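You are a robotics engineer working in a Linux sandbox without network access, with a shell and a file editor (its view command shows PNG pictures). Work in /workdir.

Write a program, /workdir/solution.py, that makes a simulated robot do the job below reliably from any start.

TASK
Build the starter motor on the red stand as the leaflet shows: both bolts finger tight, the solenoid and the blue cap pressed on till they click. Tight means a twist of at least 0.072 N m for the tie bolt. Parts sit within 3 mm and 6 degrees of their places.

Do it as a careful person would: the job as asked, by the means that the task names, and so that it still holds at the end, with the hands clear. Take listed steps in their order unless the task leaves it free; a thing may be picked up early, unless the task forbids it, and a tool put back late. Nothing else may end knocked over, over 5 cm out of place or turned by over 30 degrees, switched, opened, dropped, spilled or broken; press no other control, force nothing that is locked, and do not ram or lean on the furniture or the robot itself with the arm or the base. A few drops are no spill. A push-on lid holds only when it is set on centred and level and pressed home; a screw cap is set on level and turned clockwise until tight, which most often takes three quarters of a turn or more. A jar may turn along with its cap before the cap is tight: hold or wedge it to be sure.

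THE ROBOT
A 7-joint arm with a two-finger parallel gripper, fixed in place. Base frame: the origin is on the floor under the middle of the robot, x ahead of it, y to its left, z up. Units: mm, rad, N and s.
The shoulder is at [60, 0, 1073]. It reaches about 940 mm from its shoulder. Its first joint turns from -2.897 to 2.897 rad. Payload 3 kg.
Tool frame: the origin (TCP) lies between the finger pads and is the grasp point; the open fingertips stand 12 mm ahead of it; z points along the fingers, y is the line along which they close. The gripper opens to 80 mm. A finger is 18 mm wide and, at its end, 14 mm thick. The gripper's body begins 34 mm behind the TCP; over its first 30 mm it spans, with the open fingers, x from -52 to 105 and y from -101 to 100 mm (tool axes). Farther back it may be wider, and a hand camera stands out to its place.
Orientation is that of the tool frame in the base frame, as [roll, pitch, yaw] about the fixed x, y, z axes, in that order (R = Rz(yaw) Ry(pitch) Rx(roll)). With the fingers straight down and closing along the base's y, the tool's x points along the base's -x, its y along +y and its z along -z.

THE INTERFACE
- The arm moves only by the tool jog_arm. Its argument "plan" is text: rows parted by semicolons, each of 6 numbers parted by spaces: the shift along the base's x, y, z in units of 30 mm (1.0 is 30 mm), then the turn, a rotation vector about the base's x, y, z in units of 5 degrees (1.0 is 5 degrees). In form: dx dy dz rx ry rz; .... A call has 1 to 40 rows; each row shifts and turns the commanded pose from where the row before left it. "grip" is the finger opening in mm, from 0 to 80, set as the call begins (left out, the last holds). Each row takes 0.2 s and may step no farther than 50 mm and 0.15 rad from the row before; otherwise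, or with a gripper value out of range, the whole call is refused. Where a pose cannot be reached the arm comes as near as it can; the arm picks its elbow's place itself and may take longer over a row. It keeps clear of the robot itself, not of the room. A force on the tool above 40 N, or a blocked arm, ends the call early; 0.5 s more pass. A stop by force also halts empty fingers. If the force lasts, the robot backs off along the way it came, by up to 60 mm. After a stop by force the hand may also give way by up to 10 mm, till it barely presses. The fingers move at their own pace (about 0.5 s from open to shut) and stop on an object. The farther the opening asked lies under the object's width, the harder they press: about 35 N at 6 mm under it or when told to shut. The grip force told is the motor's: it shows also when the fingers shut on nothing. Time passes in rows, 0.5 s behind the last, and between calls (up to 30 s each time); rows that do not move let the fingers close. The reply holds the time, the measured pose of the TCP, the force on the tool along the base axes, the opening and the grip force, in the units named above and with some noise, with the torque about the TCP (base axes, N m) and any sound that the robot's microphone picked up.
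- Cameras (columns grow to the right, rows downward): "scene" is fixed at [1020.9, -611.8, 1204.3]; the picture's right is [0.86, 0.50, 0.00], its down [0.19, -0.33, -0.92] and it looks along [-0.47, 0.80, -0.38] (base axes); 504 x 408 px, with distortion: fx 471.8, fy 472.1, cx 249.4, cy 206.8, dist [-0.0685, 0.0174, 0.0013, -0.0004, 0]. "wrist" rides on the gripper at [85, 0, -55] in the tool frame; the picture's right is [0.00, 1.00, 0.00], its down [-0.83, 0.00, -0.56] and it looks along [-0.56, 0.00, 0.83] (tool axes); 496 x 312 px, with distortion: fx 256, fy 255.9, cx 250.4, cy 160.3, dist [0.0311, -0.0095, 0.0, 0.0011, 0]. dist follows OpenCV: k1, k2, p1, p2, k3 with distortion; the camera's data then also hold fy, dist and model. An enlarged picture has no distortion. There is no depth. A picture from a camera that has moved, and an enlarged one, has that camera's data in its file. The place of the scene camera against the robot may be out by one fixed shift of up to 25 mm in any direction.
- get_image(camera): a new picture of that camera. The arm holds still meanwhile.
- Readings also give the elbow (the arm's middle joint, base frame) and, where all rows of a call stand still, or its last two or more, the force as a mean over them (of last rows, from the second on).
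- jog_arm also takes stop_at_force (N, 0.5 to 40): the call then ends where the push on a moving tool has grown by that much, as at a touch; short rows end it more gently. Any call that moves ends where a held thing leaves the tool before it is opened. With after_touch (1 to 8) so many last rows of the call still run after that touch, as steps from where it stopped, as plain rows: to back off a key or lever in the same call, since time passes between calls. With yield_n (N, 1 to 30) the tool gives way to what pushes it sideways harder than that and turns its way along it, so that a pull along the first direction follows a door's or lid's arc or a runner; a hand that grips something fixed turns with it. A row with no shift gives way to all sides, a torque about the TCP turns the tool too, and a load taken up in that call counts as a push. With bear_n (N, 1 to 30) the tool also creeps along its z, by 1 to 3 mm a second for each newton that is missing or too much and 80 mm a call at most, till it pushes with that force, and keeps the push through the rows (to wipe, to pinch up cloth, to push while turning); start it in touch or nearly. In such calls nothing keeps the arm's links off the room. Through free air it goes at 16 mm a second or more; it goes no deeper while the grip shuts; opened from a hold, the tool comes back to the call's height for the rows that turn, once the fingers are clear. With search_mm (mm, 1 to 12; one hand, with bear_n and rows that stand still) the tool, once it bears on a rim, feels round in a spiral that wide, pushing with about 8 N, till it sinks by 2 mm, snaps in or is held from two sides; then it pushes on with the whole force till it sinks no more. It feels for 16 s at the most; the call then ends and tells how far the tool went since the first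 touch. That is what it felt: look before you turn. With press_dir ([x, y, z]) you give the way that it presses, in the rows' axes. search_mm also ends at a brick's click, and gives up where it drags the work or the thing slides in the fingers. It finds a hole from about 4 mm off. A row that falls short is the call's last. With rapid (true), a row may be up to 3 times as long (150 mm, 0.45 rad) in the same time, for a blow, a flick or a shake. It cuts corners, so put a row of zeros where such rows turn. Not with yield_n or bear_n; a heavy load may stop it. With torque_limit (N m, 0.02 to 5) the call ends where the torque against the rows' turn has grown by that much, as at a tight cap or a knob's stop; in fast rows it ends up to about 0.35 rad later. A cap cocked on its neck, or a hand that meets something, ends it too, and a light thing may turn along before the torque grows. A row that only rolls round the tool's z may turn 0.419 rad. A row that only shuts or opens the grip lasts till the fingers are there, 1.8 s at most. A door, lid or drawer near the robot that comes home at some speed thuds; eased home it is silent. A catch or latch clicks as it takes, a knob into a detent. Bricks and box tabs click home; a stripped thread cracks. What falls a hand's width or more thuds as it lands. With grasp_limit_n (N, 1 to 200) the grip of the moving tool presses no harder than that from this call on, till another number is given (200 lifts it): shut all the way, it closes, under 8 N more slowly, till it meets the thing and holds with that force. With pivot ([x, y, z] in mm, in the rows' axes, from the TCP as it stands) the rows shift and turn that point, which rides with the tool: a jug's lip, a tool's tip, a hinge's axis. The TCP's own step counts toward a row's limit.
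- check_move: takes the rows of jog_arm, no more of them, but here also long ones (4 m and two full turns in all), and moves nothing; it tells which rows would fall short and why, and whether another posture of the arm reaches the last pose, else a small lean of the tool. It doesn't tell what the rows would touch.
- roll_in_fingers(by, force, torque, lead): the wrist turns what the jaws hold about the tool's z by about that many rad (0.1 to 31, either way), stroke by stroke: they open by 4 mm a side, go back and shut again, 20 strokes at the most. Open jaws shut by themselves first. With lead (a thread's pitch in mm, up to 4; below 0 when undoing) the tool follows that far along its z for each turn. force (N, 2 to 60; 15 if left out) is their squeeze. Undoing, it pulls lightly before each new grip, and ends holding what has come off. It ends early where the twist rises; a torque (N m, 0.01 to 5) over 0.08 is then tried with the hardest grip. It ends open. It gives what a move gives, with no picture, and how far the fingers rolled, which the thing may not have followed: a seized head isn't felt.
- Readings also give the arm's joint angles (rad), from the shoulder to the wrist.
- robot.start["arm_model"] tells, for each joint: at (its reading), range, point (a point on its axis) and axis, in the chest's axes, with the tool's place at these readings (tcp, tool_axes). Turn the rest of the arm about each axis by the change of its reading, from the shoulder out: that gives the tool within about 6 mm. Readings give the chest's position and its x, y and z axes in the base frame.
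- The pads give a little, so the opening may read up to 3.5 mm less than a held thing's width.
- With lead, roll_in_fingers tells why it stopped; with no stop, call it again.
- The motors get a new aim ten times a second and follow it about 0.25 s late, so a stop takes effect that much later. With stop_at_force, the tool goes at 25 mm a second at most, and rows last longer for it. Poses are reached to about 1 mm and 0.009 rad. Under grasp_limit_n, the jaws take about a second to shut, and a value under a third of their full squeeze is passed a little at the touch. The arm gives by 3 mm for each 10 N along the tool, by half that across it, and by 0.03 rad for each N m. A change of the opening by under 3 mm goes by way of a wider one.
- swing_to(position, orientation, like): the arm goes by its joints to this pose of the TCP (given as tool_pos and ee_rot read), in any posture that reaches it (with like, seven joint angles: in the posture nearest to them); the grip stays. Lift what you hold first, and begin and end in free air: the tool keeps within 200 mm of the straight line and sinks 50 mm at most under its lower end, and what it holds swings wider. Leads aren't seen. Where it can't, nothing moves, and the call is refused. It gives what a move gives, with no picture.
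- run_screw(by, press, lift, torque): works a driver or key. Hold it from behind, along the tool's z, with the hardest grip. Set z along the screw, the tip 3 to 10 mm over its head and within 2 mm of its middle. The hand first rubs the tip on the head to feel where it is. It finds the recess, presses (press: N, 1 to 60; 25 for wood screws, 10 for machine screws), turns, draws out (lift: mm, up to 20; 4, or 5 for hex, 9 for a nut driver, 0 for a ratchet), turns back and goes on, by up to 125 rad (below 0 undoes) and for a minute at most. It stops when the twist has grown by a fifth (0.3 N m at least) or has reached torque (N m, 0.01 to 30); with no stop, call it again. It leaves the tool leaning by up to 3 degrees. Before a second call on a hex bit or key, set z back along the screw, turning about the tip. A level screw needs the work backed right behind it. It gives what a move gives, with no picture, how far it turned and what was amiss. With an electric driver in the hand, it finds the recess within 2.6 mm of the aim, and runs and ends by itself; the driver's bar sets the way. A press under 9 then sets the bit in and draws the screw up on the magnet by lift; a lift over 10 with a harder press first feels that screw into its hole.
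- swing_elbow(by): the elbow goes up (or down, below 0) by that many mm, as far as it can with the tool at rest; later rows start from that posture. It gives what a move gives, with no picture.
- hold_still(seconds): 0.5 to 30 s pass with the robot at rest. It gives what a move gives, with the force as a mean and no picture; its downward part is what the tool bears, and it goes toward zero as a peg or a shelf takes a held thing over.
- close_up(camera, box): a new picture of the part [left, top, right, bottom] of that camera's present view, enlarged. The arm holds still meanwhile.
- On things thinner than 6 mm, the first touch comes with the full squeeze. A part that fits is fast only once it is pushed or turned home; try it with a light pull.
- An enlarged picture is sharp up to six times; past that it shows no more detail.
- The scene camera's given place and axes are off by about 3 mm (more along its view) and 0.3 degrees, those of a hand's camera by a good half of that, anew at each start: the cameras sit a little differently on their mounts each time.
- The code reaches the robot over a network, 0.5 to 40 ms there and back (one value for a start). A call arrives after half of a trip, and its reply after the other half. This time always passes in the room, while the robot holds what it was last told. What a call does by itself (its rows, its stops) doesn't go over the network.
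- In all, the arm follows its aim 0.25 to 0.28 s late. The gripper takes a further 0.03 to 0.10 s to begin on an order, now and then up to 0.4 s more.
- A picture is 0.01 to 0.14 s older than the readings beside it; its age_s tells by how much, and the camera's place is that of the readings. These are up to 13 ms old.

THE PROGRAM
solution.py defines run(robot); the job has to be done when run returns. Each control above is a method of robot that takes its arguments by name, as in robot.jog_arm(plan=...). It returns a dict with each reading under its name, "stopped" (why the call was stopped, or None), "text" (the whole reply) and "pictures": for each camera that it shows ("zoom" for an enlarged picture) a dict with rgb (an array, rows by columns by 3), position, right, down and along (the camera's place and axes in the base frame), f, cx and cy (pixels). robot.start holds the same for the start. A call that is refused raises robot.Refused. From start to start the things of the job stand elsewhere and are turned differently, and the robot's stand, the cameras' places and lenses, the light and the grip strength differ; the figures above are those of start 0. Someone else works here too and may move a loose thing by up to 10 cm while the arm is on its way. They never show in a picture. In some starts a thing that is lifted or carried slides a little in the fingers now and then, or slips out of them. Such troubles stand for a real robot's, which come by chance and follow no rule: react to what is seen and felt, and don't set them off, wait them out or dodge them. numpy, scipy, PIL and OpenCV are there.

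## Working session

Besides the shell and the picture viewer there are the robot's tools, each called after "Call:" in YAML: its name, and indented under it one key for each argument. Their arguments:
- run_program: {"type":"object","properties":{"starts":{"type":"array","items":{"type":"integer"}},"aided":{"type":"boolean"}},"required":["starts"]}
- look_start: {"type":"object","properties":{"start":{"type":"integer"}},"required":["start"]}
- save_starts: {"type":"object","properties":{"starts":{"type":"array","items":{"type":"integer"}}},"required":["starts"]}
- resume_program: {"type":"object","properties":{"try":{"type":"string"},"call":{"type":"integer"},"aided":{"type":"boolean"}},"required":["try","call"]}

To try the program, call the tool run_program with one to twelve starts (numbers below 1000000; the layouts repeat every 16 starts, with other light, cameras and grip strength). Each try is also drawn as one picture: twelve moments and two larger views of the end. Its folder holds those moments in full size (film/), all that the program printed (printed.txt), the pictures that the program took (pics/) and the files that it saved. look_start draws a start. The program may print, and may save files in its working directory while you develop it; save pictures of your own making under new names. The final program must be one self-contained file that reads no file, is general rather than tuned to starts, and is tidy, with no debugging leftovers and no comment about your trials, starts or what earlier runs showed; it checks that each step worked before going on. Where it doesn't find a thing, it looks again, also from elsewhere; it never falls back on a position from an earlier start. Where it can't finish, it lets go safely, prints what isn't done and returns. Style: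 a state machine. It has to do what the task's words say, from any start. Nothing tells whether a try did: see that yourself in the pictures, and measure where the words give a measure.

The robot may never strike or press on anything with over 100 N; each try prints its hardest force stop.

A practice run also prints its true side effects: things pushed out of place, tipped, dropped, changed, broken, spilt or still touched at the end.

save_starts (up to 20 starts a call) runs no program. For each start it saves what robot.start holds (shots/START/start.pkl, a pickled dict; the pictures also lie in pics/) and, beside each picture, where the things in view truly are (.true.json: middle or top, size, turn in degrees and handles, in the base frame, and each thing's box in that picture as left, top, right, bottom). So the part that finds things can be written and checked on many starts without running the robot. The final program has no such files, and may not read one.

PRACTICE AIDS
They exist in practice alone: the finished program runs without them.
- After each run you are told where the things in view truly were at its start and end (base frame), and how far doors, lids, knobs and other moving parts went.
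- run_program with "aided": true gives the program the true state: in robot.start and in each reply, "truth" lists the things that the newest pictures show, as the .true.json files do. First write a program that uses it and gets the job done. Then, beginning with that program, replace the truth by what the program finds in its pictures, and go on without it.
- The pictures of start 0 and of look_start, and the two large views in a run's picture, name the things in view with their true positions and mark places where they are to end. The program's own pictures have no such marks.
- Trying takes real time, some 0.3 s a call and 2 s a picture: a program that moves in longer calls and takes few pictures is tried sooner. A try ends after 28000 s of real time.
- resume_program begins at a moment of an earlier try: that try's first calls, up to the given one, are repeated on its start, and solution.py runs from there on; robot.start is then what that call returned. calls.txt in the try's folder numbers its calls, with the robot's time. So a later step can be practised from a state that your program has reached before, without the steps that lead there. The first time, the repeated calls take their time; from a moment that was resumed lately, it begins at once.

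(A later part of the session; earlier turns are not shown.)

```bash
cd /workdir && cat src/c_vision.py
```

```text
# ---------------------------------------------------------------------------- pictures

def sample(image, pixels):
    flat = pixels.reshape(-1, 2).astype(np.float32)
    padded = np.vstack([flat, np.zeros((1024 - len(flat) % 1024, 2), np.float32)])
    values = cv2.remap(image, padded.reshape(-1, 1024, 2), None, cv2.INTER_LINEAR,
                       borderMode=cv2.BORDER_REPLICATE)
    return values.reshape(len(padded), -1)[:len(flat)].reshape(pixels.shape[:-1] + image.shape[2:])


def peaks(image, count, apart):
    """The values and pixels of an image's highest peaks."""
    image, found = image.copy(), []
    for _ in range(count):
        _, value, _, pixel = cv2.minMaxLoc(image)
        found.append((value, pixel))
        cv2.circle(image, pixel, apart, -1, -1)
    return found


def edge_field(tones):
    """Per pixel: the edge's strength (0 to 1) times the cos and sin of twice its normal's angle."""
    gx = cv2.Sobel(tones, cv2.CV_32F, 1, 0, scale=1 / 8)
    gy = cv2.Sobel(tones, cv2.CV_32F, 0, 1, scale=1 / 8)
    mean = np.full(3, 1 / 3, np.float32)
    cos, sin = (gx * gx - gy * gy) @ mean, (2 * gx * gy) @ mean
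    return np.dstack([cos, sin]) / (np.hypot(cos, sin)[..., None] + 0.02 ** 2)


class Picture:
    """An enlarged picture with its camera's pose; mount corrects that pose."""

    def __init__(self, data, mount=np.eye(4), screens=()):
        self.rgb, self.f = data['rgb'], data['f']
        self.middle = np.array([data['cx'], data['cy']])
        self.told = shift(*data['position'])
        axes = np.column_stack([data['right'], data['down'], data['along']])
        self.told[:3, :3] = Rotation.from_matrix(axes).as_matrix()
        self.pose = self.told @ mount
        self.screens = list(screens)

    @property
    def eye(self):
        return self.pose[:3, 3]

    def pixels(self, in_camera):
        return self.middle + self.f * in_camera[..., :2] / np.maximum(in_camera[..., 2:], 1)

    def project(self, points):
        return self.pixels(apply(inv(self.pose), points))

    def on_level(self, pixels, z):
        """Where the pixels' rays meet the level plane at height z."""
        flat = (np.asarray(pixels, float) - self.middle) / self.f
        rays = flat @ self.pose[:3, :2].T + self.pose[:3, 2]
        return self.eye + rays * (z - self.eye[2]) / np.minimum(rays[..., 2:], -0.05)

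    def holds(self, pixels, margin=3):
        limit = np.array(self.rgb.shape[1::-1]) - 1 - margin
        return ((pixels > margin) & (pixels < limit)).all(-1)

    def scale_at(self, points):
        """Pixels per mm."""
        return self.f / np.maximum((points - self.eye) @ self.pose[:3, 2], 1)

    @cached_property
    def tones(self):
        """Logarithmic colours, in which an edge is as plain in the shade as in the light."""
        return np.log(cv2.GaussianBlur(self.rgb.astype(np.float32), (0, 0), 0.9) + 25)

    @cached_property
    def edges(self):
        return edge_field(self.tones)

    @cached_property
    def hues(self):
        """Per pixel: how much redder than green it is, and how much greener than blue."""
        return self.tones[..., :2] - self.tones[..., 1:]

    def mask(self, shapes):
        """The pixels that show the convex hulls of these sets of points."""
        mask = np.zeros(self.rgb.shape[:2], np.uint8)
        for points in shapes:
            if (self.scale_at(points) < self.f).all():
                cv2.fillConvexPoly(mask, cv2.convexHull(self.project(points).astype(np.int32)), 1)
        return mask

    def keep_new_edges(self, earlier, level, known):
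        """Wipes out the edges that an earlier picture from here shows too, and those of known shapes."""
        pixels = np.dstack(np.indices(self.rgb.shape[:2])[::-1])
        there = earlier.project(self.on_level(pixels, level))
        new, old = (np.sqrt(strength / (1 - strength))
                    for strength in (norm(self.edges, axis=2), sample(norm(earlier.edges, axis=2), there)))
        old[(self.mask(known) > 0) | ~earlier.holds(there)] = 100
        gain = new - cv2.dilate(old, np.ones((5, 5)))
        self.edges = self.edges * np.clip(1.5 * gain - 0.4, 0, 1)[..., None]

    def wipe_known_edges(self):
        """Wipes out the edges of the things that are known to be in view."""
        known = np.zeros(self.rgb.shape[:2], np.uint8)
        for solids, pose in self.screens:
            columns, rows = self.outline(solids, pose, 1)[1].round().astype(int).T
            known[rows, columns] = 1
        width = 3 + 2 * int(1.2 * self.f / (self.eye[2] - BENCH_HEIGHT))
        self.edges = self.edges * (1 - cv2.dilate(known, np.ones((width, width))))[..., None]

    def outline(self, solids, pose, gap):
        back = inv(pose)
        screens = [(others, back @ where) for others, where in self.screens]
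        points, directions = outline(solids, apply(back, self.eye), gap, screens)
        pixels = self.project(apply(pose, points))
        along = self.project(apply(pose, points + 0.1 * directions)) - pixels
        lengths = norm(along, axis=1) + 1e-9
        normals = along[:, ::-1] * (1, -1) / lengths[:, None]
        evenly = np.diff(np.floor(np.cumsum(lengths / (0.1 * self.scale_at(apply(pose, points)).max(initial=0.1)))), prepend=0) > 0
        keep = self.holds(pixels) & evenly
        return points[keep], pixels[keep], normals[keep]

    def agreement(self, pixels, normals, blur=0):
        """How well the picture's edges run across the normals at these pixels (-1 to 1)."""
        edges = cv2.GaussianBlur(self.edges, (0, 0), blur) if blur else self.edges
        nx, ny = np.moveaxis(normals, -1, 0)
        return (sample(edges, pixels) * np.stack([nx * nx - ny * ny, 2 * nx * ny], -1)).sum(-1)

    def nearest_edges(self, pixels, normals, reach):
        """The way along each normal to the likeliest edge (pixels), and that edge's weight."""
        steps = np.arange(-np.ceil(reach) - 2.5, np.ceil(reach) + 3)
        tones = sample(self.tones, pixels[:, None] + normals[:, None] * steps[:, None])
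        slope = np.sqrt((np.diff(tones, axis=1) ** 2).mean(2))
        before, here, after = slope[:, :-2], slope[:, 1:-1], slope[:, 2:]
        offsets = steps[1:-2] + 0.5
        merit = np.sqrt(here) * ((here >= before) & (here > after)) * np.exp(-(offsets / reach) ** 2)
        best = np.arange(len(pixels)), merit.argmax(1)
        before, here, after = before[best], here[best], after[best]
        fraction = 0.5 * (after - before) / np.maximum(2 * here - before - after, 1e-6)
        weights = here ** 2 / (here ** 2 + 0.025 ** 2) * (merit[best] > 0)
        return offsets[best[1]] + np.clip(fraction, -1, 1), weights


def edge_equations(picture, solids, pose, reach, gap):
    """Normal equations for the twist of a thing, in its own frame, that lays it on the edges."""
    points, pixels, normals = picture.outline(solids, pose, gap)
    if len(points) < 10:
        return np.zeros((6, 6)), np.zeros(6)
    scale = picture.scale_at(apply(pose, points)).mean()
    reach = max(reach * scale, 1.2)
    offsets, weights = picture.nearest_edges(pixels, normals, reach)
    weights = weights / (1 + (offsets / (0.7 * reach)) ** 2) ** 2
    nudges = np.diag([1e-2] * 3 + [1e-4] * 3)
    rates = np.column_stack([
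        ((picture.project(apply(pose @ twist(nudge), points)) - pixels) * normals).sum(1) / nudge.sum()
        for nudge in nudges])
    return rates.T @ (rates * weights[:, None]) / 20, rates.T @ (offsets * weights) / 20


def fit(pictures, solids, pose, freedom, gap=0.8, reaches=(1.2, 0.8, 0.5, 0.35, 0.25), about=None):
    """Refines a pose. freedom: how far it may be off, as a twist in the frame about, or its own."""
    stiffness = 1 / (np.array(freedom, float) ** 2 + 1e-12)
    link = np.eye(6) if about is None else twist_map(inv(pose) @ about)
    moved = np.zeros(6)
    for reach in reaches:
        a, b = map(sum, zip(*(edge_equations(picture, solids, pose, reach, gap) for picture in pictures)))
        step = np.linalg.solve(link.T @ a @ link + np.diag(stiffness), link.T @ b - stiffness * moved)
        moved += step
        pose = pose @ twist(link @ step)
    return pose


def likeness(pictures, solids, pose, gap=0.8):
    """The share of a thing's outline that the pictures show at this pose."""
    marks = np.concatenate([p.agreement(*p.outline(solids, pose, gap)[1:]) for p in pictures])
    return marks.sum() / (len(marks) + 10)


def least_likeness(pictures, solids, pose):
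    """The likeness of the edges in the direction that shows worst, which no straight edge can feign."""
    shares, counts = [], []
    for picture in pictures:
        _, pixels, normals = picture.outline(solids, pose, 0.8)
        shown = normals.T * picture.agreement(pixels, normals) @ normals
        shares.append(linalg.eigvalsh(shown, normals.T @ normals + 5 * np.eye(2))[0])
        counts.append(len(pixels) + 10)
    return np.average(shares, weights=counts)


LEVEL = np.eye(3)[:2]


def best_shift(pictures, solids, pose, span, axes=LEVEL, gap=1.5):
    """The best pose on a grid of shifts along two axes, and before it its score."""
    steps = np.linspace(-span, span, max(21, int(span)) if span > 3 else 9 if span else 1)
    shifts = np.array(list(itertools.product(steps, steps))) @ axes
    total, count = np.zeros(len(shifts)), 10
    for picture in pictures:
        points, _, normals = picture.outline(solids, pose, gap)
        blur = picture.scale_at(pose[:3, 3]) * span / len(steps)
        pixels = picture.project(apply(pose, points) + shifts[:, None])
        total, count = total + picture.agreement(pixels, normals, blur).sum(1), count + len(points)
    return total.max() / count, shift(*shifts[total.argmax()]) @ pose


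def best_of(scored):
    return max(scored, key=lambda option: option[0])


def search(pictures, solids, pose, span, yaws=(0,), axes=LEVEL, gap=1.5):
    """The best pose on a grid of shifts and of turns about the thing's own axis."""
    return best_of(best_shift(pictures, solids, pose @ turn('z', yaw), span, axes, gap) for yaw in yaws)[1]


def find_near(pictures, kind, pose, span, gap=0.8):
    """The part of this kind that stands within span of the pose, however it is turned."""
    yaws = kind.yaws
    angular = kind.period and not kind.keyed and gap < 1
    body = kind.solids[:1] if kind.keyed else kind.solids[:2]
    pose = search(pictures, body, pose, span, yaws[::2] if angular else (0,), gap=2 * gap)
    if span > 5:
        pose = search(pictures, body, pose, span / 5, gap=2 * gap)
    if kind.keyed or angular:
        pose = search(pictures[:2], kind.solids, pose, 0.6 * (gap < 1), yaws[::1 + (gap > 1)], gap=3 * gap)
    pose = fit(pictures, kind.solids, pose, (2, 2, 0, 0, 0, kind.spin), gap, (0.7, 0.4, 0.25))
    return Thing(kind, pose, likeness(pictures, kind.solids, pose, gap))


def refit(pictures, kind, pose, span=1.6):
    """The part of this kind that stands about as the pose says."""
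    yaws = np.arange(-12, 13, 2) if kind.keyed else kind.yaws
    part = Thing(kind, search(pictures, kind.solids, pose, span, yaws))
    lean = 0.01 * (kind is not BOLT_HEAD)
    part.pose = fit(pictures, kind.solids, part.pose, (1, 1, 1, lean, lean, kind.spin), about=part.neck)
    part.score = likeness(pictures, kind.solids, part.pose)
    return part


def likeliest(things):
    return max(things, key=lambda thing: thing.score)


def find_fallen(pictures, kind, poses):
    """The part of this kind that lies or leans about as one of the poses says."""
    def refined(pose, *reaches):
        swing = min(0.15, 6 / kind.height)
        return fit(pictures, kind.solids, pose, (3, 3, 3, swing, swing, 2 * kind.spin), 1.2, reaches,
                   pose @ shift(z=kind.height / 2))

    rough, found = [best_shift(pictures, kind.solids, pose, 8 + kind.height / 12, gap=2.5) for pose in poses], []
    for _, pose in sorted(rough, key=lambda option: -option[0])[:6]:
        pose = refined(pose, 2.5, 2, 1.5)
        if 20 < lean_of(pose) < 160:
            axes = np.array([pose[:3, 2], unit(np.cross(pose[:3, 2], (0, 0, 1))) / 7])
            pose = best_of(best_shift(pictures, kind.solids, way, kind.height / 3, axes)
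                           for way in (pose, pose @ shift(z=kind.height) @ turn('x', 180)))[1]
        if kind.period:
            pose = search(pictures, kind.solids, pose, 1.5, np.linspace(0, kind.period, 12, False), gap=2)
        pose = refined(pose, 1.5, 1, 0.7, 0.4, 0.25)
        found.append(Thing(kind, pose, least_likeness(pictures, kind.solids, pose)))
    return likeliest(found)


def brass_spots(pictures, bench_hue):
    """Places at which two of the pictures show brass, no larger than a bolt's head."""
    rays = []
    for picture in pictures:
        brass = np.clip((picture.hues - bench_hue) @ (-0.5, 1), 0, 0.4)
        size = 3.5 * picture.f / (picture.eye[2] - BENCH_HEIGHT)
        spots = cv2.GaussianBlur(brass, (0, 0), size) - 1.5 * cv2.GaussianBlur(brass, (0, 0), 3 * size)
        rays.append([(picture.eye, unit(picture.on_level(pixel, 0) - picture.eye))
                     for value, pixel in peaks(spots, 4, int(4 * size)) if value > 0.02])
    for first, second in itertools.combinations(rays, 2):
        for (eye, ray), (other_eye, other_ray) in itertools.product(first, second):
            near, far = np.linalg.lstsq(np.c_[ray, -other_ray], other_eye - eye, rcond=None)[0]
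            ends = eye + near * ray, other_eye + far * other_ray
            if norm(ends[0] - ends[1]) < 6 and ends[0][2] > BENCH_HEIGHT - 10:
                yield np.mean(ends, 0)


def bolt_at(pictures, head, relief):
    """The bolt whose head is at this place, whichever way it points."""
    yaws, leans = np.radians(np.mgrid[0:360:1.5, 0:170:1.5])
    axes = np.dstack([np.cos(yaws) * np.sin(leans), np.sin(yaws) * np.sin(leans), np.cos(leans)])
    shafts, scores = head - axes[:, :, None] * np.arange(12, 142, 8)[:, None], 0
    for picture in pictures:
        pixels = picture.project(shafts)
        normals = unit(pixels[:, :, -1:] - pixels[:, :, :1])[..., ::-1] * (1, -1)
        aside = normals * picture.scale_at(shafts)[..., None] * BOLT.solids[2].radius
        for side in (pixels - aside, pixels + aside):
            scores = scores + (picture.agreement(side, normals, picture.scale_at(head)) * picture.holds(side)).mean(2)
    borne = (relief.gap(shafts, 0).min(2) < 12) & (shafts[:, :, -1, 2] > relief.floor - 3)
    found = []
    for _, (lean, yaw) in peaks((scores + 1) * borne, 4, 3):
        frame = shift(*head) @ turn('z', 1.5 * yaw) @ turn('y', 1.5 * lean)
        pose = search(pictures, BOLT.solids, frame @ shift(z=-141), 1.5, BOLT.yaws[::3])
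        pose = fit(pictures, BOLT.solids, pose, (1, 1, 1, 0.02, 0.02, 0.1), 1.2, (1.5, 1, 0.7, 0.4), frame)
        found.append(Thing(BOLT, pose, likeness(pictures, BOLT.solids, pose)))
    return likeliest(found)


def propped_poses(thing):
    """Poses in which a thing, with one side propped up, would look much the same from where it was seen."""
    kind = thing.kind
    if abs(thing.pose[2, 2]) > 0.99:
        lows = circle(kind.radius, thing.skin()[:, 2].min())[::2] + (*thing.middle[:2], 0)
        angles = (12, 25, 40)
    else:
        lows, angles = apply(thing.pose, [(0, 0, 0), (0, 0, kind.height)]), range(7, 65, 7)
    for low, angle in itertools.product(lows, np.radians(angles)):
        yield twist(np.r_[low, angle * unit(np.cross(thing.middle - low, thing.eye - low))]) @ shift(*-low) @ thing.pose


def cocked_poses(kind, seat):
    """Poses in which a part may have caught on its way down to its seat."""
    lean = min(20, 400 / kind.height)
    for height in np.linspace(kind.entry, 0, 2 + int(kind.entry / 6)):
        yield seat @ shift(z=height)
    for share, yaw in itertools.product((0.5, 1, 1.7), range(0, 360, 45)):
        yield seat @ shift(z=kind.entry) @ turn('z', yaw) @ turn('y', share * lean) @ turn('z', -yaw)


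def find_in_hand(pictures, part, hand):
    """The pose of a part in the fingers, in which it may have spun, slid down or swung."""
    kind, up, across = part.kind, np.array([0.0, 0.0, 1.0]), hand[:3, 1]
    yaws = np.arange(-12, 13, 3) if kind.period and kind is not CAN else (0,)
    if kind is BOLT:
        yaws = np.arange(-30, 30, 6)
    spin = 0.03 * bool(kind.period)
    pose = search(pictures, kind.solids, shift(z=-5) @ part.pose, 7, yaws, np.array([up, 0.2 * across]))
    pose = fit(pictures, kind.solids, pose, (0.5, 0.5, 0.5, 0.01, 0.01, spin), about=shift(*hand[:3, 3]))
    found = [(likeness(pictures, kind.solids, pose), pose)]
    if found[0][0] < 0.42:
        swings = [best_shift(pictures, kind.solids, shift(z=-slid) @ hand @ turn('y', tilt) @ inv(hand) @ part.pose, 9,
                             np.array([up, 0.6 * np.cross(across, up)]))
                  for tilt in np.arange(-30, 30, min(4, 150 / kind.height)) for slid in (2, 19)]
        for _, pose in sorted(swings, key=lambda swing: -swing[0])[:4]:
            pose = search(pictures, kind.solids, pose, 0, yaws)
            pose = fit(pictures, kind.solids, pose, (1, 1, 1, 0.02, 0.04, 0.02), about=hand)
            found.append((likeness(pictures, kind.solids, pose) - 0.07, pose))
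    return best_of(found)[1]


def twist_map(pose):
    """The matrix that carries a small twist from a frame into the frame that pose is given in."""
    axes, origin = pose[:3, :3], pose[:3, 3]
    return np.block([[axes, np.cross(origin, axes.T).T], [np.zeros((3, 3)), axes]])


def fit_mount(pictures, solids, pose):
    """Fits an upright thing together with the way in which the camera sits on the hand."""
    stiffness = 1 / np.array([20, 20, 20, 1e-6, 1e-6, 0.1, 3, 3, 3, 0.005, 0.005, 0.005]) ** 2
    moved = np.zeros(12)
    for span in (10, 3, 0, 0, 0):
        matrix, vector = np.diag(stiffness), -stiffness * moved
        for picture in pictures:
            own = pose
            if span:
                own = search([picture], solids, pose, span, axes=picture.pose[:3, :2].T, gap=3)
                own = fit([picture], solids, own, (3, 3, 3, 0, 0, 0.03), 2, (1.2, 0.7, 0.4))
            a, b = edge_equations(picture, solids, own, 0.3, 1.2)
            apart = inv(pose) @ own
            b = b + a @ np.r_[apart[:3, 3], rotation_between(np.eye(4), apart)]
            link = np.hstack([np.eye(6), -twist_map(inv(pose) @ picture.pose)])
            matrix, vector = matrix + link.T @ a @ link, vector + link.T @ b
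        step = np.linalg.solve(matrix, vector)
        moved += step
        pose = pose @ twist(step[:6])
        for picture in pictures:
            picture.pose = picture.pose @ twist(step[6:])
    return pose, inv(pictures[0].told) @ pictures[0].pose


class Chart:
    """A level grid of 1 mm cells on which pictures are laid."""

    def __init__(self, frame, x_range, y_range):
        self.frame = frame @ shift(x_range[0], y_range[0])
        self.size = np.array([np.ptp(x_range), np.ptp(y_range)])

    def lay(self, picture, image):
        """The image as it falls on the grid: the patch, its valid cells and its first cell."""
        height, width = image.shape[:2]
        corners = np.array([(0, 0), (width, 0), (width, height), (0, height)], float)
        cells = apply(inv(self.frame), picture.on_level(corners, self.frame[2, 3]))[:, :2]
        low, high = (np.clip(v, -150, self.size + 150).astype(int) for v in (cells.min(0), cells.max(0)))
        lens = np.array([[picture.f, 0, picture.middle[0]], [0, picture.f, picture.middle[1]], [0, 0, 1]])
        warp = lens @ (inv(picture.pose) @ self.frame @ shift(*low))[:3, [0, 1, 3]]
        patch, valid = (cv2.warpPerspective(source, warp, tuple(np.maximum(high - low, 8)), borderMode=border,
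                                            flags=cv2.INTER_LINEAR | cv2.WARP_INVERSE_MAP)
                        for source, border in ((image, cv2.BORDER_REPLICATE),
                                               (np.ones((height, width), np.float32), cv2.BORDER_CONSTANT)))
        return patch, valid, low

    def paste(self, patch, first, scale=1.0):
        return cv2.warpAffine(patch, np.c_[np.eye(2) * scale, first], tuple(self.size))

    def circle_scores(self, pictures, circle_sets):
        """For each set of circles (radius, height): how plainly it shows around each cell."""
        sums = np.zeros((len(circle_sets), 2, *self.size[::-1]), np.float32)
        for picture in pictures:
            tones, valid, low = self.lay(picture, picture.tones)
            edges = edge_field(tones) * valid[..., None]
            eye = apply(inv(self.frame), picture.eye)
            for (total, seen), circles in zip(sums, circle_sets):
                for radius, height in circles:
                    scale = 1 - height / eye[2]
                    half = int(radius / scale) + 3
                    spots = np.arange(-half, half + 1) + 1j * np.arange(-half, half + 1)[:, None]
                    ring = np.exp(-(abs(spots) - radius / scale) ** 2)
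                    ring = ring / ring.sum() * np.exp(2j * np.angle(spots))
                    score = cv2.filter2D(edges[..., 0], -1, ring.real) + cv2.filter2D(edges[..., 1], -1, ring.imag)
                    weight = cv2.blur(valid, ring.shape, borderType=cv2.BORDER_CONSTANT) ** 4
                    first = eye[:2] + (low - eye[:2]) * scale
                    total += self.paste(score * weight, first, scale)
                    seen += self.paste(weight, first, scale)
        return [total / (seen + 0.3 * len(circles)) for (total, seen), circles in zip(sums, circle_sets)]

    def peaks(self, score, count, apart=14):
        """The poses of the highest peaks, with their scores."""
        return [(value, self.frame @ shift(*cell)) for value, cell in peaks(score, count, apart)]


def red_patches(picture):
    """Places within reach, at the stand's height, where the picture shows red; the largest first."""
    redness = picture.hues @ (1, -1.2)
    mask = (redness > np.median(redness) + 0.25).astype(np.uint8)
    _, _, stats, middles = cv2.connectedComponentsWithStats(cv2.morphologyEx(mask, cv2.MORPH_CLOSE, np.ones((5, 5))))
    places = picture.on_level(middles[1:], BENCH_HEIGHT + 35)
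    areas = stats[1:, cv2.CC_STAT_AREA] / picture.scale_at(places) ** 2
    return [places[i] for i in np.argsort(-areas)
            if 2000 < areas[i] < 35000 and 300 < norm((places[i] - SHOULDER)[:2]) < 820]
```

```bash
cd /workdir && cat src/d_arm.py
```

```text
# ---------------------------------------------------------------------------- the arm

SHOULDER = np.array([60.0, 0.0, 1073.0])
FINGERS_DOWN = np.diag([-1.0, 1.0, -1.0, 1.0])
CAMERA_PLACE = np.array([85.0, 0.0, -55.0])
CAMERA_SQUINT = 34.3    # between the fingers and the hand camera's axis
SETTLING_ROWS = 3
PAD_MIDDLE = 3          # ahead of the TCP


def attitude(heading, tilt=0.0):
    """The hand with its camera facing the heading and its fingers tilted that way from plumb."""
    return turn('z', heading) @ turn('y', -tilt) @ FINGERS_DOWN


def bearing_of(point):
    return np.degrees(np.arctan2(point[1] - SHOULDER[1], point[0] - SHOULDER[0]))


def coordinates(hand):
    """The hand's place, its lean as a level rotation vector, and its heading.

    The heading is counted so that the last joint's stop is never crossed.
    """
    x, y, z = hand[:3, 2]
    lean = np.array([y, -x, 0]) * np.arctan2(np.hypot(x, y), -z) / (np.hypot(x, y) + 1e-12)
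    middle = bearing_of(hand[:3, 3]) + 45
    heading = yaw_of(twist(np.r_[0, 0, 0, -lean]) @ hand @ FINGERS_DOWN)
    return np.r_[hand[:3, 3], np.degrees(lean[:2]), middle + wrap(heading - middle)]


def hand_at(place):
    return twist(np.r_[place[:3], np.radians(place[3:5]), 0]) @ attitude(place[5])


def heading_of(hand):
    return coordinates(hand)[5]


def posture(hand):
    """The likeliest posture of the arm at this pose of the hand.

    Returns the frame of the wrist joint (x up the forearm, y to its left), and the room
    that is left to the nearest limit, in mm or degrees; below 0 the pose is out of reach.
    """
    across, along = hand[:3, 1], hand[:3, 2]
    last = bearing_of(hand[:3, 3]) - heading_of(hand) + np.arange(-90, 91, 3)
    left = np.outer(np.cos(np.radians(last)), across) + np.outer(np.sin(np.radians(last)), hand[:3, 0])
    offset = np.cross(left, along)
    wrist = apply(hand, (0, 0, -207)) + 88 * offset
    span, home = norm(SHOULDER - wrist, axis=1), unit(SHOULDER - wrist)
    up = unit((0, 0, 1) - home * home[:, 2:])
    side = np.cross(home, up)
    angle = np.arccos(np.clip((span ** 2 + 393 ** 2 - 327 ** 2) / (2 * span * 393), -1, 1)) + 0.21
    on_home, on_up, on_side = ((left * axis).sum(1) for axis in (home, up, side))
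    sine = -on_home / np.tan(angle) / np.hypot(on_up, on_side)
    swivel = np.arcsin(np.clip(sine, -1, 1)) - np.arctan2(on_up, on_side)
    elbow = up * np.cos(swivel)[:, None] + side * np.sin(swivel)[:, None]
    forearm = home * np.cos(angle)[:, None] + elbow * np.sin(angle)[:, None]
    roll = np.degrees(np.arccos(np.clip((np.cross(home, elbow) * left).sum(1), -1, 1)))
    bend = np.degrees(np.arctan2((forearm * offset).sum(1), -forearm @ along))
    room = np.min([716 - span, span - 230, 50 - abs(np.degrees(swivel)), 140 - roll, bend + 26, 170 - bend,
                   last + 198, 108 - last, 100 * (1 - abs(sine))], 0)
    best = np.argmin(20 * np.degrees(swivel) ** 2 + roll ** 2 + 1000 * np.maximum(3 - room, 0))
    frame = shift(*wrist[best])
    frame[:3, :3] = np.column_stack([forearm[best], left[best], np.cross(forearm[best], left[best])])
    return frame, room[best]


def reach_left(hand):
    return posture(hand)[1]


def finger_boxes(opening):
    inner = opening / 2
    return [box(-half, half, inner + near, inner + far, back, front, yaw)
            for half, near, far, back, front in ((9, 0, 14.5, -7, 12), (10.5, 7, 21, -16, -7),
                                                 (10.5, 12, 27, -34, -16))
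            for yaw in (0, 180)]


def rows_along(corners, step):
    """Poses along the lines through the corners, eased at both ends if the steps are long."""
    places = np.array([coordinates(corner) for corner in corners])
    ways = np.diff(places, axis=0)
    rows = np.maximum(norm(ways[:, :3], axis=1) / step, (norm(ways[:, 3:5], axis=1) + abs(ways[:, 5])) / 6.5)
    marks = np.r_[0, np.cumsum(rows + 1e-6)]
    count = int(marks[-1]) + 1
    speeds = np.r_[0.3, 0.7, np.ones(count - 1), 0.7, 0.3] if step > 10 and count > 1 else np.ones(count)
    return [hand_at(place) for place in interp1d(marks / marks[-1], places, axis=0)(
        np.minimum(np.cumsum(speeds) / speeds.sum(), 1))]


def stepped(pose, row):
    """The pose after a shift along the base axes and a turn about them."""
    result = twist(row) @ pose
    result[:3, 3] = pose[:3, 3] + row[:3]
    return result


def row_between(start, end):
    return np.r_[end[:3, 3] - start[:3, 3], rotation_between(start, end)]


def nearest_on_path(poses, pose):
    between = [stepped(start, share * row_between(start, end))
               for start, end in itertools.pairwise(poses) for share in np.linspace(0, 1, 11)]
    return min(between, key=lambda other: norm(row_between(other, pose) * (1, 1, 1, 50, 50, 50)))


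class Arm:
    """Moves the hand. It keeps track of the pose aimed at, which the arm meets only roughly."""

    def __init__(self, robot):
        self.robot = robot
        self.aim, self.samples, self.sounds = None, 0, ''
        self.note(robot.hold_still(seconds=0.5), disturbed=True)

    def note(self, reply, path=(), disturbed=False):
        self.reply = reply
        roll, pitch, yaw = np.degrees(reply['ee_rot'])
        self.pose = shift(*reply['tool_pos']) @ turn('z', yaw) @ turn('y', pitch) @ turn('x', roll)
        self.force = np.array(reply['ft_force'])
        self.opening, self.joints = reply['gripper_width'], np.degrees(reply['joint angles'])
        self.sounds += f' {reply.get("heard") or ""}'.rstrip()
        if reply['stopped'] and "row's line" in reply['text'] and path:
            self.aim = nearest_on_path(path, self.pose)
        elif disturbed or reply['stopped'] or norm(self.pose[:3, 3] - self.aim[:3, 3]) > 15:
            self.aim, self.samples = self.pose.copy(), int(norm(self.force) < 3)
        elif norm(self.force) < 5:
            self.samples = min(self.samples + 1, 12)
            self.aim = stepped(self.aim, row_between(self.aim, self.pose) / self.samples)
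        return reply['stopped']

    def follow(self, poses, **options):
        """Runs through the poses, a row each. Returns why it stopped early, if it did."""
        for first in range(0, len(poses), 40):
            path = [self.aim, *poses[first:first + 40]]
            rows = [row_between(*pair) / np.repeat((30, np.radians(5)), 3) for pair in itertools.pairwise(path)]
            plan = '; '.join(' '.join(f'{value:.5f}' for value in row) for row in rows)
            self.aim = path[-1]
            if self.note(self.robot.jog_arm(plan=plan, **options), path):
                break
        return self.reply['stopped']

    def move(self, *goals, step=35.0, **options):
        legs = [rows_along(ends, step) for ends in itertools.pairwise((self.aim, *goals))]
        return self.follow(sum(legs, []) + [goals[-1]] * SETTLING_ROWS, **options)

    def align(self, goal, within=0.55):
        """Goes to a near goal and corrects what the readings show to be missing sideways."""
        for _ in range(4):
            if self.move(goal):
                break
            miss = self.pose[:2, 3] - goal[:2, 3]
            if norm(miss) < within:
                break
            self.aim = shift(*(0.6 * miss)) @ goal
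        return self.reply['stopped']

    def rise(self, by, step=35.0, **options):
        return self.move(shift(z=by) @ self.aim, step=step, **options)

    def grip(self, opening, **options):
        self.follow([self.aim] * 2, grip=float(np.clip(opening, 0, 80)), **options)

    def roll_to(self, angle):
        """Rolls the hand till the last joint is at this angle."""
        way = angle - self.joints[6]
        self.follow([self.aim @ turn('z', part) for part in np.linspace(0, way, 2 + int(abs(way) / 8))])

    def raise_elbow(self):
        """Brings the elbow back over the arm, if it has strayed to one side."""
        side = unit(np.cross(posture(self.pose)[0][:3, 3] - SHOULDER, (0, 0, 1)))
        if abs((self.reply['elbow'] - SHOULDER) @ side) > 40:
            self.note(self.robot.swing_elbow(by=200), disturbed=True)

    def straighten(self):
        """Takes the twist out of the upper arm. The hand has to be well clear of everything."""
        plain = np.radians([bearing_of(self.pose[:3, 3]), 0, 0, 130, 0, 50, 0])
        self.note(self.robot.swing_to(position=self.reply['tool_pos'], orientation=self.reply['ee_rot'],
                                      like=plain.tolist()), disturbed=True)


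class HandCamera:
    def __init__(self, robot, arm):
        self.robot, self.arm = robot, arm
        self.whole = Picture(robot.get_image(camera='wrist')['pictures']['wrist'])
        self.on_hand = inv(arm.pose) @ self.whole.told
        self.mount = np.eye(4)

    def shoot(self, points, most=6.0):
        """An enlarged picture that just holds the points, as far as they are in view."""
        size = np.array(self.whole.rgb.shape[1::-1], float)
        in_camera = apply(inv(self.arm.pose @ self.on_hand @ self.mount), np.reshape(points, (-1, 3)))
        pixels = np.clip(self.whole.pixels(in_camera), 0, size)
        most = min(most, 8 * max(in_camera[:, 2].mean(), 50) / self.whole.f)
        extent = size * np.clip((np.ptp(pixels, axis=0) / size).max() * 1.03, 1 / most, 0.98)
        corner = np.clip((pixels.min(0) + pixels.max(0) - extent) / 2, 0, size - extent)
        reply = self.robot.close_up(camera='wrist', box=[round(v) for v in (*corner, *(corner + extent))])
        fingers = (finger_boxes(self.arm.opening), self.arm.pose)
        return Picture(reply['pictures']['zoom'], self.mount, [fingers])


def viewpoint(target, heading, slant, distance, off_axis=8):
    """The hand's pose from which the camera sees the target at this slant from plumb."""
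    hand = attitude(heading, slant + off_axis - CAMERA_SQUINT)
    eye = np.asarray(target) - attitude(heading, slant)[:3, 2] * distance
    return shift(*(eye - apply(hand, CAMERA_PLACE))) @ hand
```

```bash
cd /workdir && cat src/e_bench.py
```

```text
# ---------------------------------------------------------------------------- the bench

def box_points(solids, gap):
    """Points on the faces of boxes."""
    found = []
    for solid in solids:
        low, high = np.r_[solid.corners.min(0), solid.foot], np.r_[solid.corners.max(0), solid.top]
        grid = np.array(list(itertools.product(
            *(np.linspace(a, b, int((b - a) / gap) + 2) for a, b in zip(low, high)))))
        found.append(grid[((grid == low) | (grid == high)).any(1)])
    return np.vstack(found)


class Relief:
    """The heights of the things on the bench, once for each margin that is to be kept from them."""
    MARGINS = (0, 2, 4, 7, 12, 20, 32, 50)

    def __init__(self, chart, clutter, hulls):
        self.floor, self.back, self.size = chart.frame[2, 3], inv(chart.frame), chart.size
        heights = clutter.copy()
        for hull in sorted((apply(self.back, hull) for hull in hulls), key=lambda hull: hull[:, 2].max()):
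            cv2.fillConvexPoly(heights, cv2.convexHull(hull[:, :2].round().astype(np.int32)), int(hull[:, 2].max()))
        self.layers = np.zeros((*heights.shape, len(self.MARGINS)), np.int16)
        for index, growth in enumerate(np.diff(self.MARGINS, prepend=0)):
            heights = cv2.dilate(heights, cv2.getStructuringElement(cv2.MORPH_ELLIPSE, (2 * growth + 1,) * 2))
            self.layers[..., index] = heights + self.MARGINS[index] * (heights > 0)

    def gaps(self, points):
        """For each point and margin: how far the point could sink."""
        local = apply(self.back, points)
        cells = np.clip(local[..., :2] + 0.5, 0, self.size - 1).astype(int)
        return local[..., 2:] - self.layers[cells[..., 1], cells[..., 0]]

    def gap(self, points, margin):
        return self.gaps(points)[..., self.MARGINS.index(margin)]

    def covers(self, points, margin):
        """Whether anything but the bare bench is under the points."""
        return self.gap(points * (1, 1, 0) + (0, 0, self.floor + 0.5), margin).min() < 0

    def nearness(self, points, least, wanted):
        """The cost of the points' keeping less than the wanted margin; infinite under the least."""
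        kept = max(itertools.compress(self.MARGINS, self.gaps(points).min(0) > 0.6), default=-1)
        return np.inf if kept < least else 10 * max(1 - kept / wanted, 0) ** 2


class Bench:
    """What is known of the bench and the things on it."""
    X_RANGE, Y_RANGE = (-560, 660), (-260, 400)     # the part that is searched, in the stand's frame

    def __init__(self, stand):
        self.stand, self.block, self.wood = stand, None, None
        self.chart = Chart(stand, self.X_RANGE, self.Y_RANGE)
        self.clutter = np.zeros(self.chart.size[::-1], np.uint8)    # heights, on the chart
        self.loose, self.fitted = [], []

    @property
    def height(self):
        return self.stand[2, 3]

    @property
    def hue(self):
        return -np.diff(self.wood)

    def fixtures(self):
        found = [([*STAND, STAND_FOOT], self.stand)]
        return found if self.block is None else [*found, (BLOCK, self.block)]

    def solids_near(self, point, distance, but=None):
        """What stands around a point, but for the thing at a pose, as (solids, pose)."""
        things = [(t.kind.solids, t.pose) for t in self.loose + self.fitted if t.pose is not but]
        near = [([s for s in solids if s.distance(apply(inv(pose), point)) < distance], pose)
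                for solids, pose in self.fixtures() + things]
        return [(solids, pose) for solids, pose in near if solids]

    def floors_at(self, point):
        """The heights of the surfaces on which a thing may stand there, the highest first."""
        found = [self.height]
        for solid, pose in ((STAND_FOOT, self.stand), (STAND[-1], self.stand), (BLOCK[0], self.block)):
            if pose is not None and solid.distance(np.r_[apply(inv(pose), point)[:2], solid.top - 1]) < 0:
                found.append(self.height + solid.top)
        return found[::-1]

    def relief(self, *without):
        hulls = [apply(pose, hull) for solids, pose in self.fixtures() for solid in solids for hull in solid.hulls()]
        hulls += [hull for thing in self.loose + self.fitted if thing not in without for hull in thing.hulls()]
        return Relief(self.chart, self.clutter, hulls)

    def is_tight_for(self, hand):
        """Whether the arm, at this pose of the hand, is near things whose place or its own is in doubt."""
        return (Relief(self.chart, self.clutter, []).gap(arm_points(hand), 32).min() < 0
                or self.relief().gap(apply(posture(hand)[0], FOREARM_POINTS), 50).min() < 30)

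    def set_down(self, thing):
        """Puts a thing that seems to float a little, or to have sunk in, on the floor under it."""
        lowest = min(thing.skin(), key=lambda point: point[2])
        miss = self.floors_at(lowest)[0] - lowest[2]
        if abs(miss) < 4 and lean_of(thing.pose) < 100:
            thing.pose = shift(z=miss) @ thing.pose

    def crowding(self, relief, point):
        """How hemmed in a place is: the mean height of its horizon, and more where it is far out."""
        radii = np.arange(15, 220, 8)
        around = np.array([circle(radius, 0) for radius in radii]) + (*point[:2], self.height)
        horizon = np.degrees(np.arctan2(-relief.gap(around, 7), radii[:, None])).max(0).mean()
        beyond = max(norm((point - SHOULDER)[:2]) - 700, 0) / 8 + max(-170 - apply(inv(self.stand), point)[1], 0)
        return horizon + beyond

    def free_spots(self, thing, count):
        """Places on the bare bench, within easy reach, at which a thing can be put down."""
        bare = self.relief().layers[..., 0] == 0
        room = cv2.distanceTransform(bare.astype(np.uint8), cv2.DIST_L2, 5)
        places = apply(self.chart.frame, np.dstack([*np.indices(bare.shape)[::-1], 0 * bare]))
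        reach = norm((places - SHOULDER)[..., :2], axis=2)
        allowed = (380 < reach) & (reach < 660) & (apply(inv(self.stand), places)[..., 1] > -170)
        way = norm(places - thing.pose[:3, 3], axis=2) + norm(places - self.stand[:3, 3], axis=2)
        return [pose[:3, 3] for _, pose in self.chart.peaks(np.minimum(room, 80) * allowed / (1 + way / 1500), count, 70)]

    def hue_fits(self, pictures, thing):
        body = thing.kind.solids[0]
        points = np.vstack([circle(0.85 * r, z) for r, z in body.section if r > body.radius / 2])
        hues = [np.median(sample(p.hues, p.project(apply(thing.pose, points))), 0) for p in pictures]
        allowed = 0.14 + 0.2 * norm(thing.kind.hue) ** 2
        return min(norm(hue - self.hue - thing.kind.hue) for hue in hues) < allowed

    def views_of(self, pictures, thing):
        """The pictures that hold the thing, the nearest first."""
        views = [p for p in pictures if p.holds(p.project(thing.middle), 10)]
        return sorted(views, key=lambda p: norm(p.eye - thing.middle))

    def has_room_for(self, thing):
        taken = [(other.middle, other.kind.solids[0].radius) for other in self.loose]
        taken += [(apply(self.stand, (*solid.at, 0)), solid.radius) for solid in STAND[:-1]]
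        return all(norm((thing.middle - place)[:2]) > 0.7 * (radius + thing.kind.solids[0].radius)
                   for place, radius in taken)

    def find_block(self, pictures):
        """Finds the wooden block by the armature that stands in it."""
        circles = [(r, z + ARMATURE.rests_at) for r, z in ARMATURE.marks]
        score, = self.chart.circle_scores(pictures, [circles])
        for _, pose in self.chart.peaks(score, 6):
            views = self.views_of(pictures, Thing(ARMATURE, pose @ shift(45, -35)))[:3]
            if views:
                pose = search(views, BLOCK, pose, 5, np.arange(-12, 13, 2), gap=4)
                pose = fit(views, BLOCK, pose, (3, 3, 0, 0, 0, 0.03), 3, (2, 1.2, 0.8))
                if likeness(views, BLOCK, pose, 3) > 0.4:
                    self.block = pose
                    self.loose += [Thing(ARMATURE, pose @ shift(z=ARMATURE.rests_at)),
                                   *(Thing(BOLT, pose @ shift(x, 0, BOLT.rests_at)) for x in BOLT_HOLES)]
                    return

    def find_things(self, pictures, wanted):
        """Adds those of the wanted parts (a list of kinds) that stand in the pictures."""
        kinds = [kind for kind in KINDS if kind in wanted]
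        scores = self.chart.circle_scores(pictures, [[(r, z + k.rests_at) for r, z in k.marks] for k in kinds])
        leads = [(value, kind, pose) for kind, score in zip(kinds, scores)
                 for value, pose in self.chart.peaks(score, 40) if value > 0.17]
        wanted, doubtful = list(wanted), []

        def admit(thing, least):
            if thing.score > least and thing.kind in wanted and self.has_room_for(thing):
                wanted.remove(thing.kind)
                self.loose.append(thing)

        for _, kind, pose in sorted(leads, key=lambda lead: -lead[0]):
            pose[2, 3] = self.height + kind.rests_at if kind.rests_at else self.floors_at(pose[:3, 3])[0]
            guess = Thing(kind, pose)
            views = self.views_of(pictures, guess)[:3]
            if (views and kind in wanted and sum(thing.kind is kind for thing in doubtful) < 9
                    and self.has_room_for(guess) and self.hue_fits(views, guess)):
                doubtful.append(find_near(views, kind, pose, 4, 1.5))
                admit(doubtful[-1], 0.62)
        for thing in sorted(doubtful, key=lambda thing: -thing.score):
            admit(thing, 0.28)

    def find_strays(self, picture, earlier, kind):
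        """Poses in which a part of this kind would account for what is new in a picture."""
        known = [hull for thing in self.loose + self.fitted for hull in thing.hulls()]
        known += [apply(hand, hull * (1.2, 0.92, 1.1)) for fingers, hand in picture.screens
                  for finger in fingers for hull in finger.hulls()]
        picture.keep_new_edges(earlier, self.height, known)
        picture.screens += [*self.fixtures(), *((thing.kind.solids[:1], thing.pose) for thing in self.fitted)]
        size = (kind.radius + kind.height / 5) * picture.f / (picture.eye[2] - self.height)
        news, found = cv2.GaussianBlur(norm(picture.edges, axis=2), (0, 0), size), []
        for (amount, pixel), floor in itertools.product(peaks(news, 2, int(3 * size)), self.height + np.array([0, 51])):
            place = picture.on_level(pixel, floor + min(kind.radius, kind.height / 2))
            if amount > 0.01 and self.floors_at(place)[0] > floor - 5:
                for rest in kind.rests:
                    yaws = np.linspace(0, 360, 16 + 2 * int(kind.height / 3), False)
                    if abs(rest[2, 2]) > 0.99:
                        yaws = kind.yaws[::5] if kind.keyed else (0,)
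                    options = [best_shift([picture], kind.solids, shift(*place[:2], floor) @ turn('z', yaw) @ rest,
                                          12 + kind.height / 4, gap=3) for yaw in yaws]
                    found += sorted(options, key=lambda option: -option[0])[:3]
        strays = [Thing(kind, pose, score, eye=picture.eye) for score, pose in found]
        return [stray for stray in strays if not self.solids_near(stray.middle, -2)]

    def find_bolt(self, pictures):
        """The likeliest bolt in the pictures that is not known yet."""
        for picture in pictures:
            picture.wipe_known_edges()
        heads = [head for head in brass_spots(pictures, self.hue) if not self.solids_near(head, 1)]
        return likeliest([Thing(BOLT, self.stand), *(bolt_at(pictures, head, self.relief()) for head in heads[:6])])

    def find_clutter(self, pictures):
        """Takes whatever else covers the back of the bench for an obstacle; the pale leaflet leans back."""
        votes = 0
        for picture in pictures:
            shapes = [thing.bounds(5) for thing in self.loose]
            shapes += [apply(pose, box_points([s], 500)) for solids, pose in picture.screens
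                       for s in solids if isinstance(s, Prism)]
            wooden = norm(cv2.blur(picture.hues, (5, 5)) - self.hue, axis=2) < 0.09
            light = picture.tones[..., 2] > self.wood[2] - 0.15
            layers = (np.dstack([wooden, ~wooden, ~wooden & light]) * (1 - picture.mask(shapes)[..., None])).astype(np.float32)
            patch, valid, first = self.chart.lay(picture, layers)
            votes = votes + self.chart.paste(patch * valid[..., None], first)
        bare, covered, pale = np.moveaxis(votes, 2, 0)
        mask = (covered > 3 * bare + 0.5).astype(np.uint8)
        mask[:100 - self.Y_RANGE[0]] = 0
        mask = cv2.morphologyEx(mask, cv2.MORPH_OPEN, np.ones((11, 11)))
        depth = cv2.morphologyEx(np.maximum.accumulate(mask), cv2.MORPH_CLOSE, np.ones((1, 121))).cumsum(0)
        upright = np.convolve((mask * (depth < 20) * (covered - 3 * pale)).sum(0), np.ones(41), 'same') > 0
        toolbox = TOOLBOX_HEIGHT * ndimage.maximum_filter(upright * (depth > 0), 2 * TOOLBOX_LATCHES + 1)
        self.clutter = np.maximum(toolbox, np.minimum(LEAFLET_SLOPE * depth, 255) * ~upright).astype(np.uint8)
```

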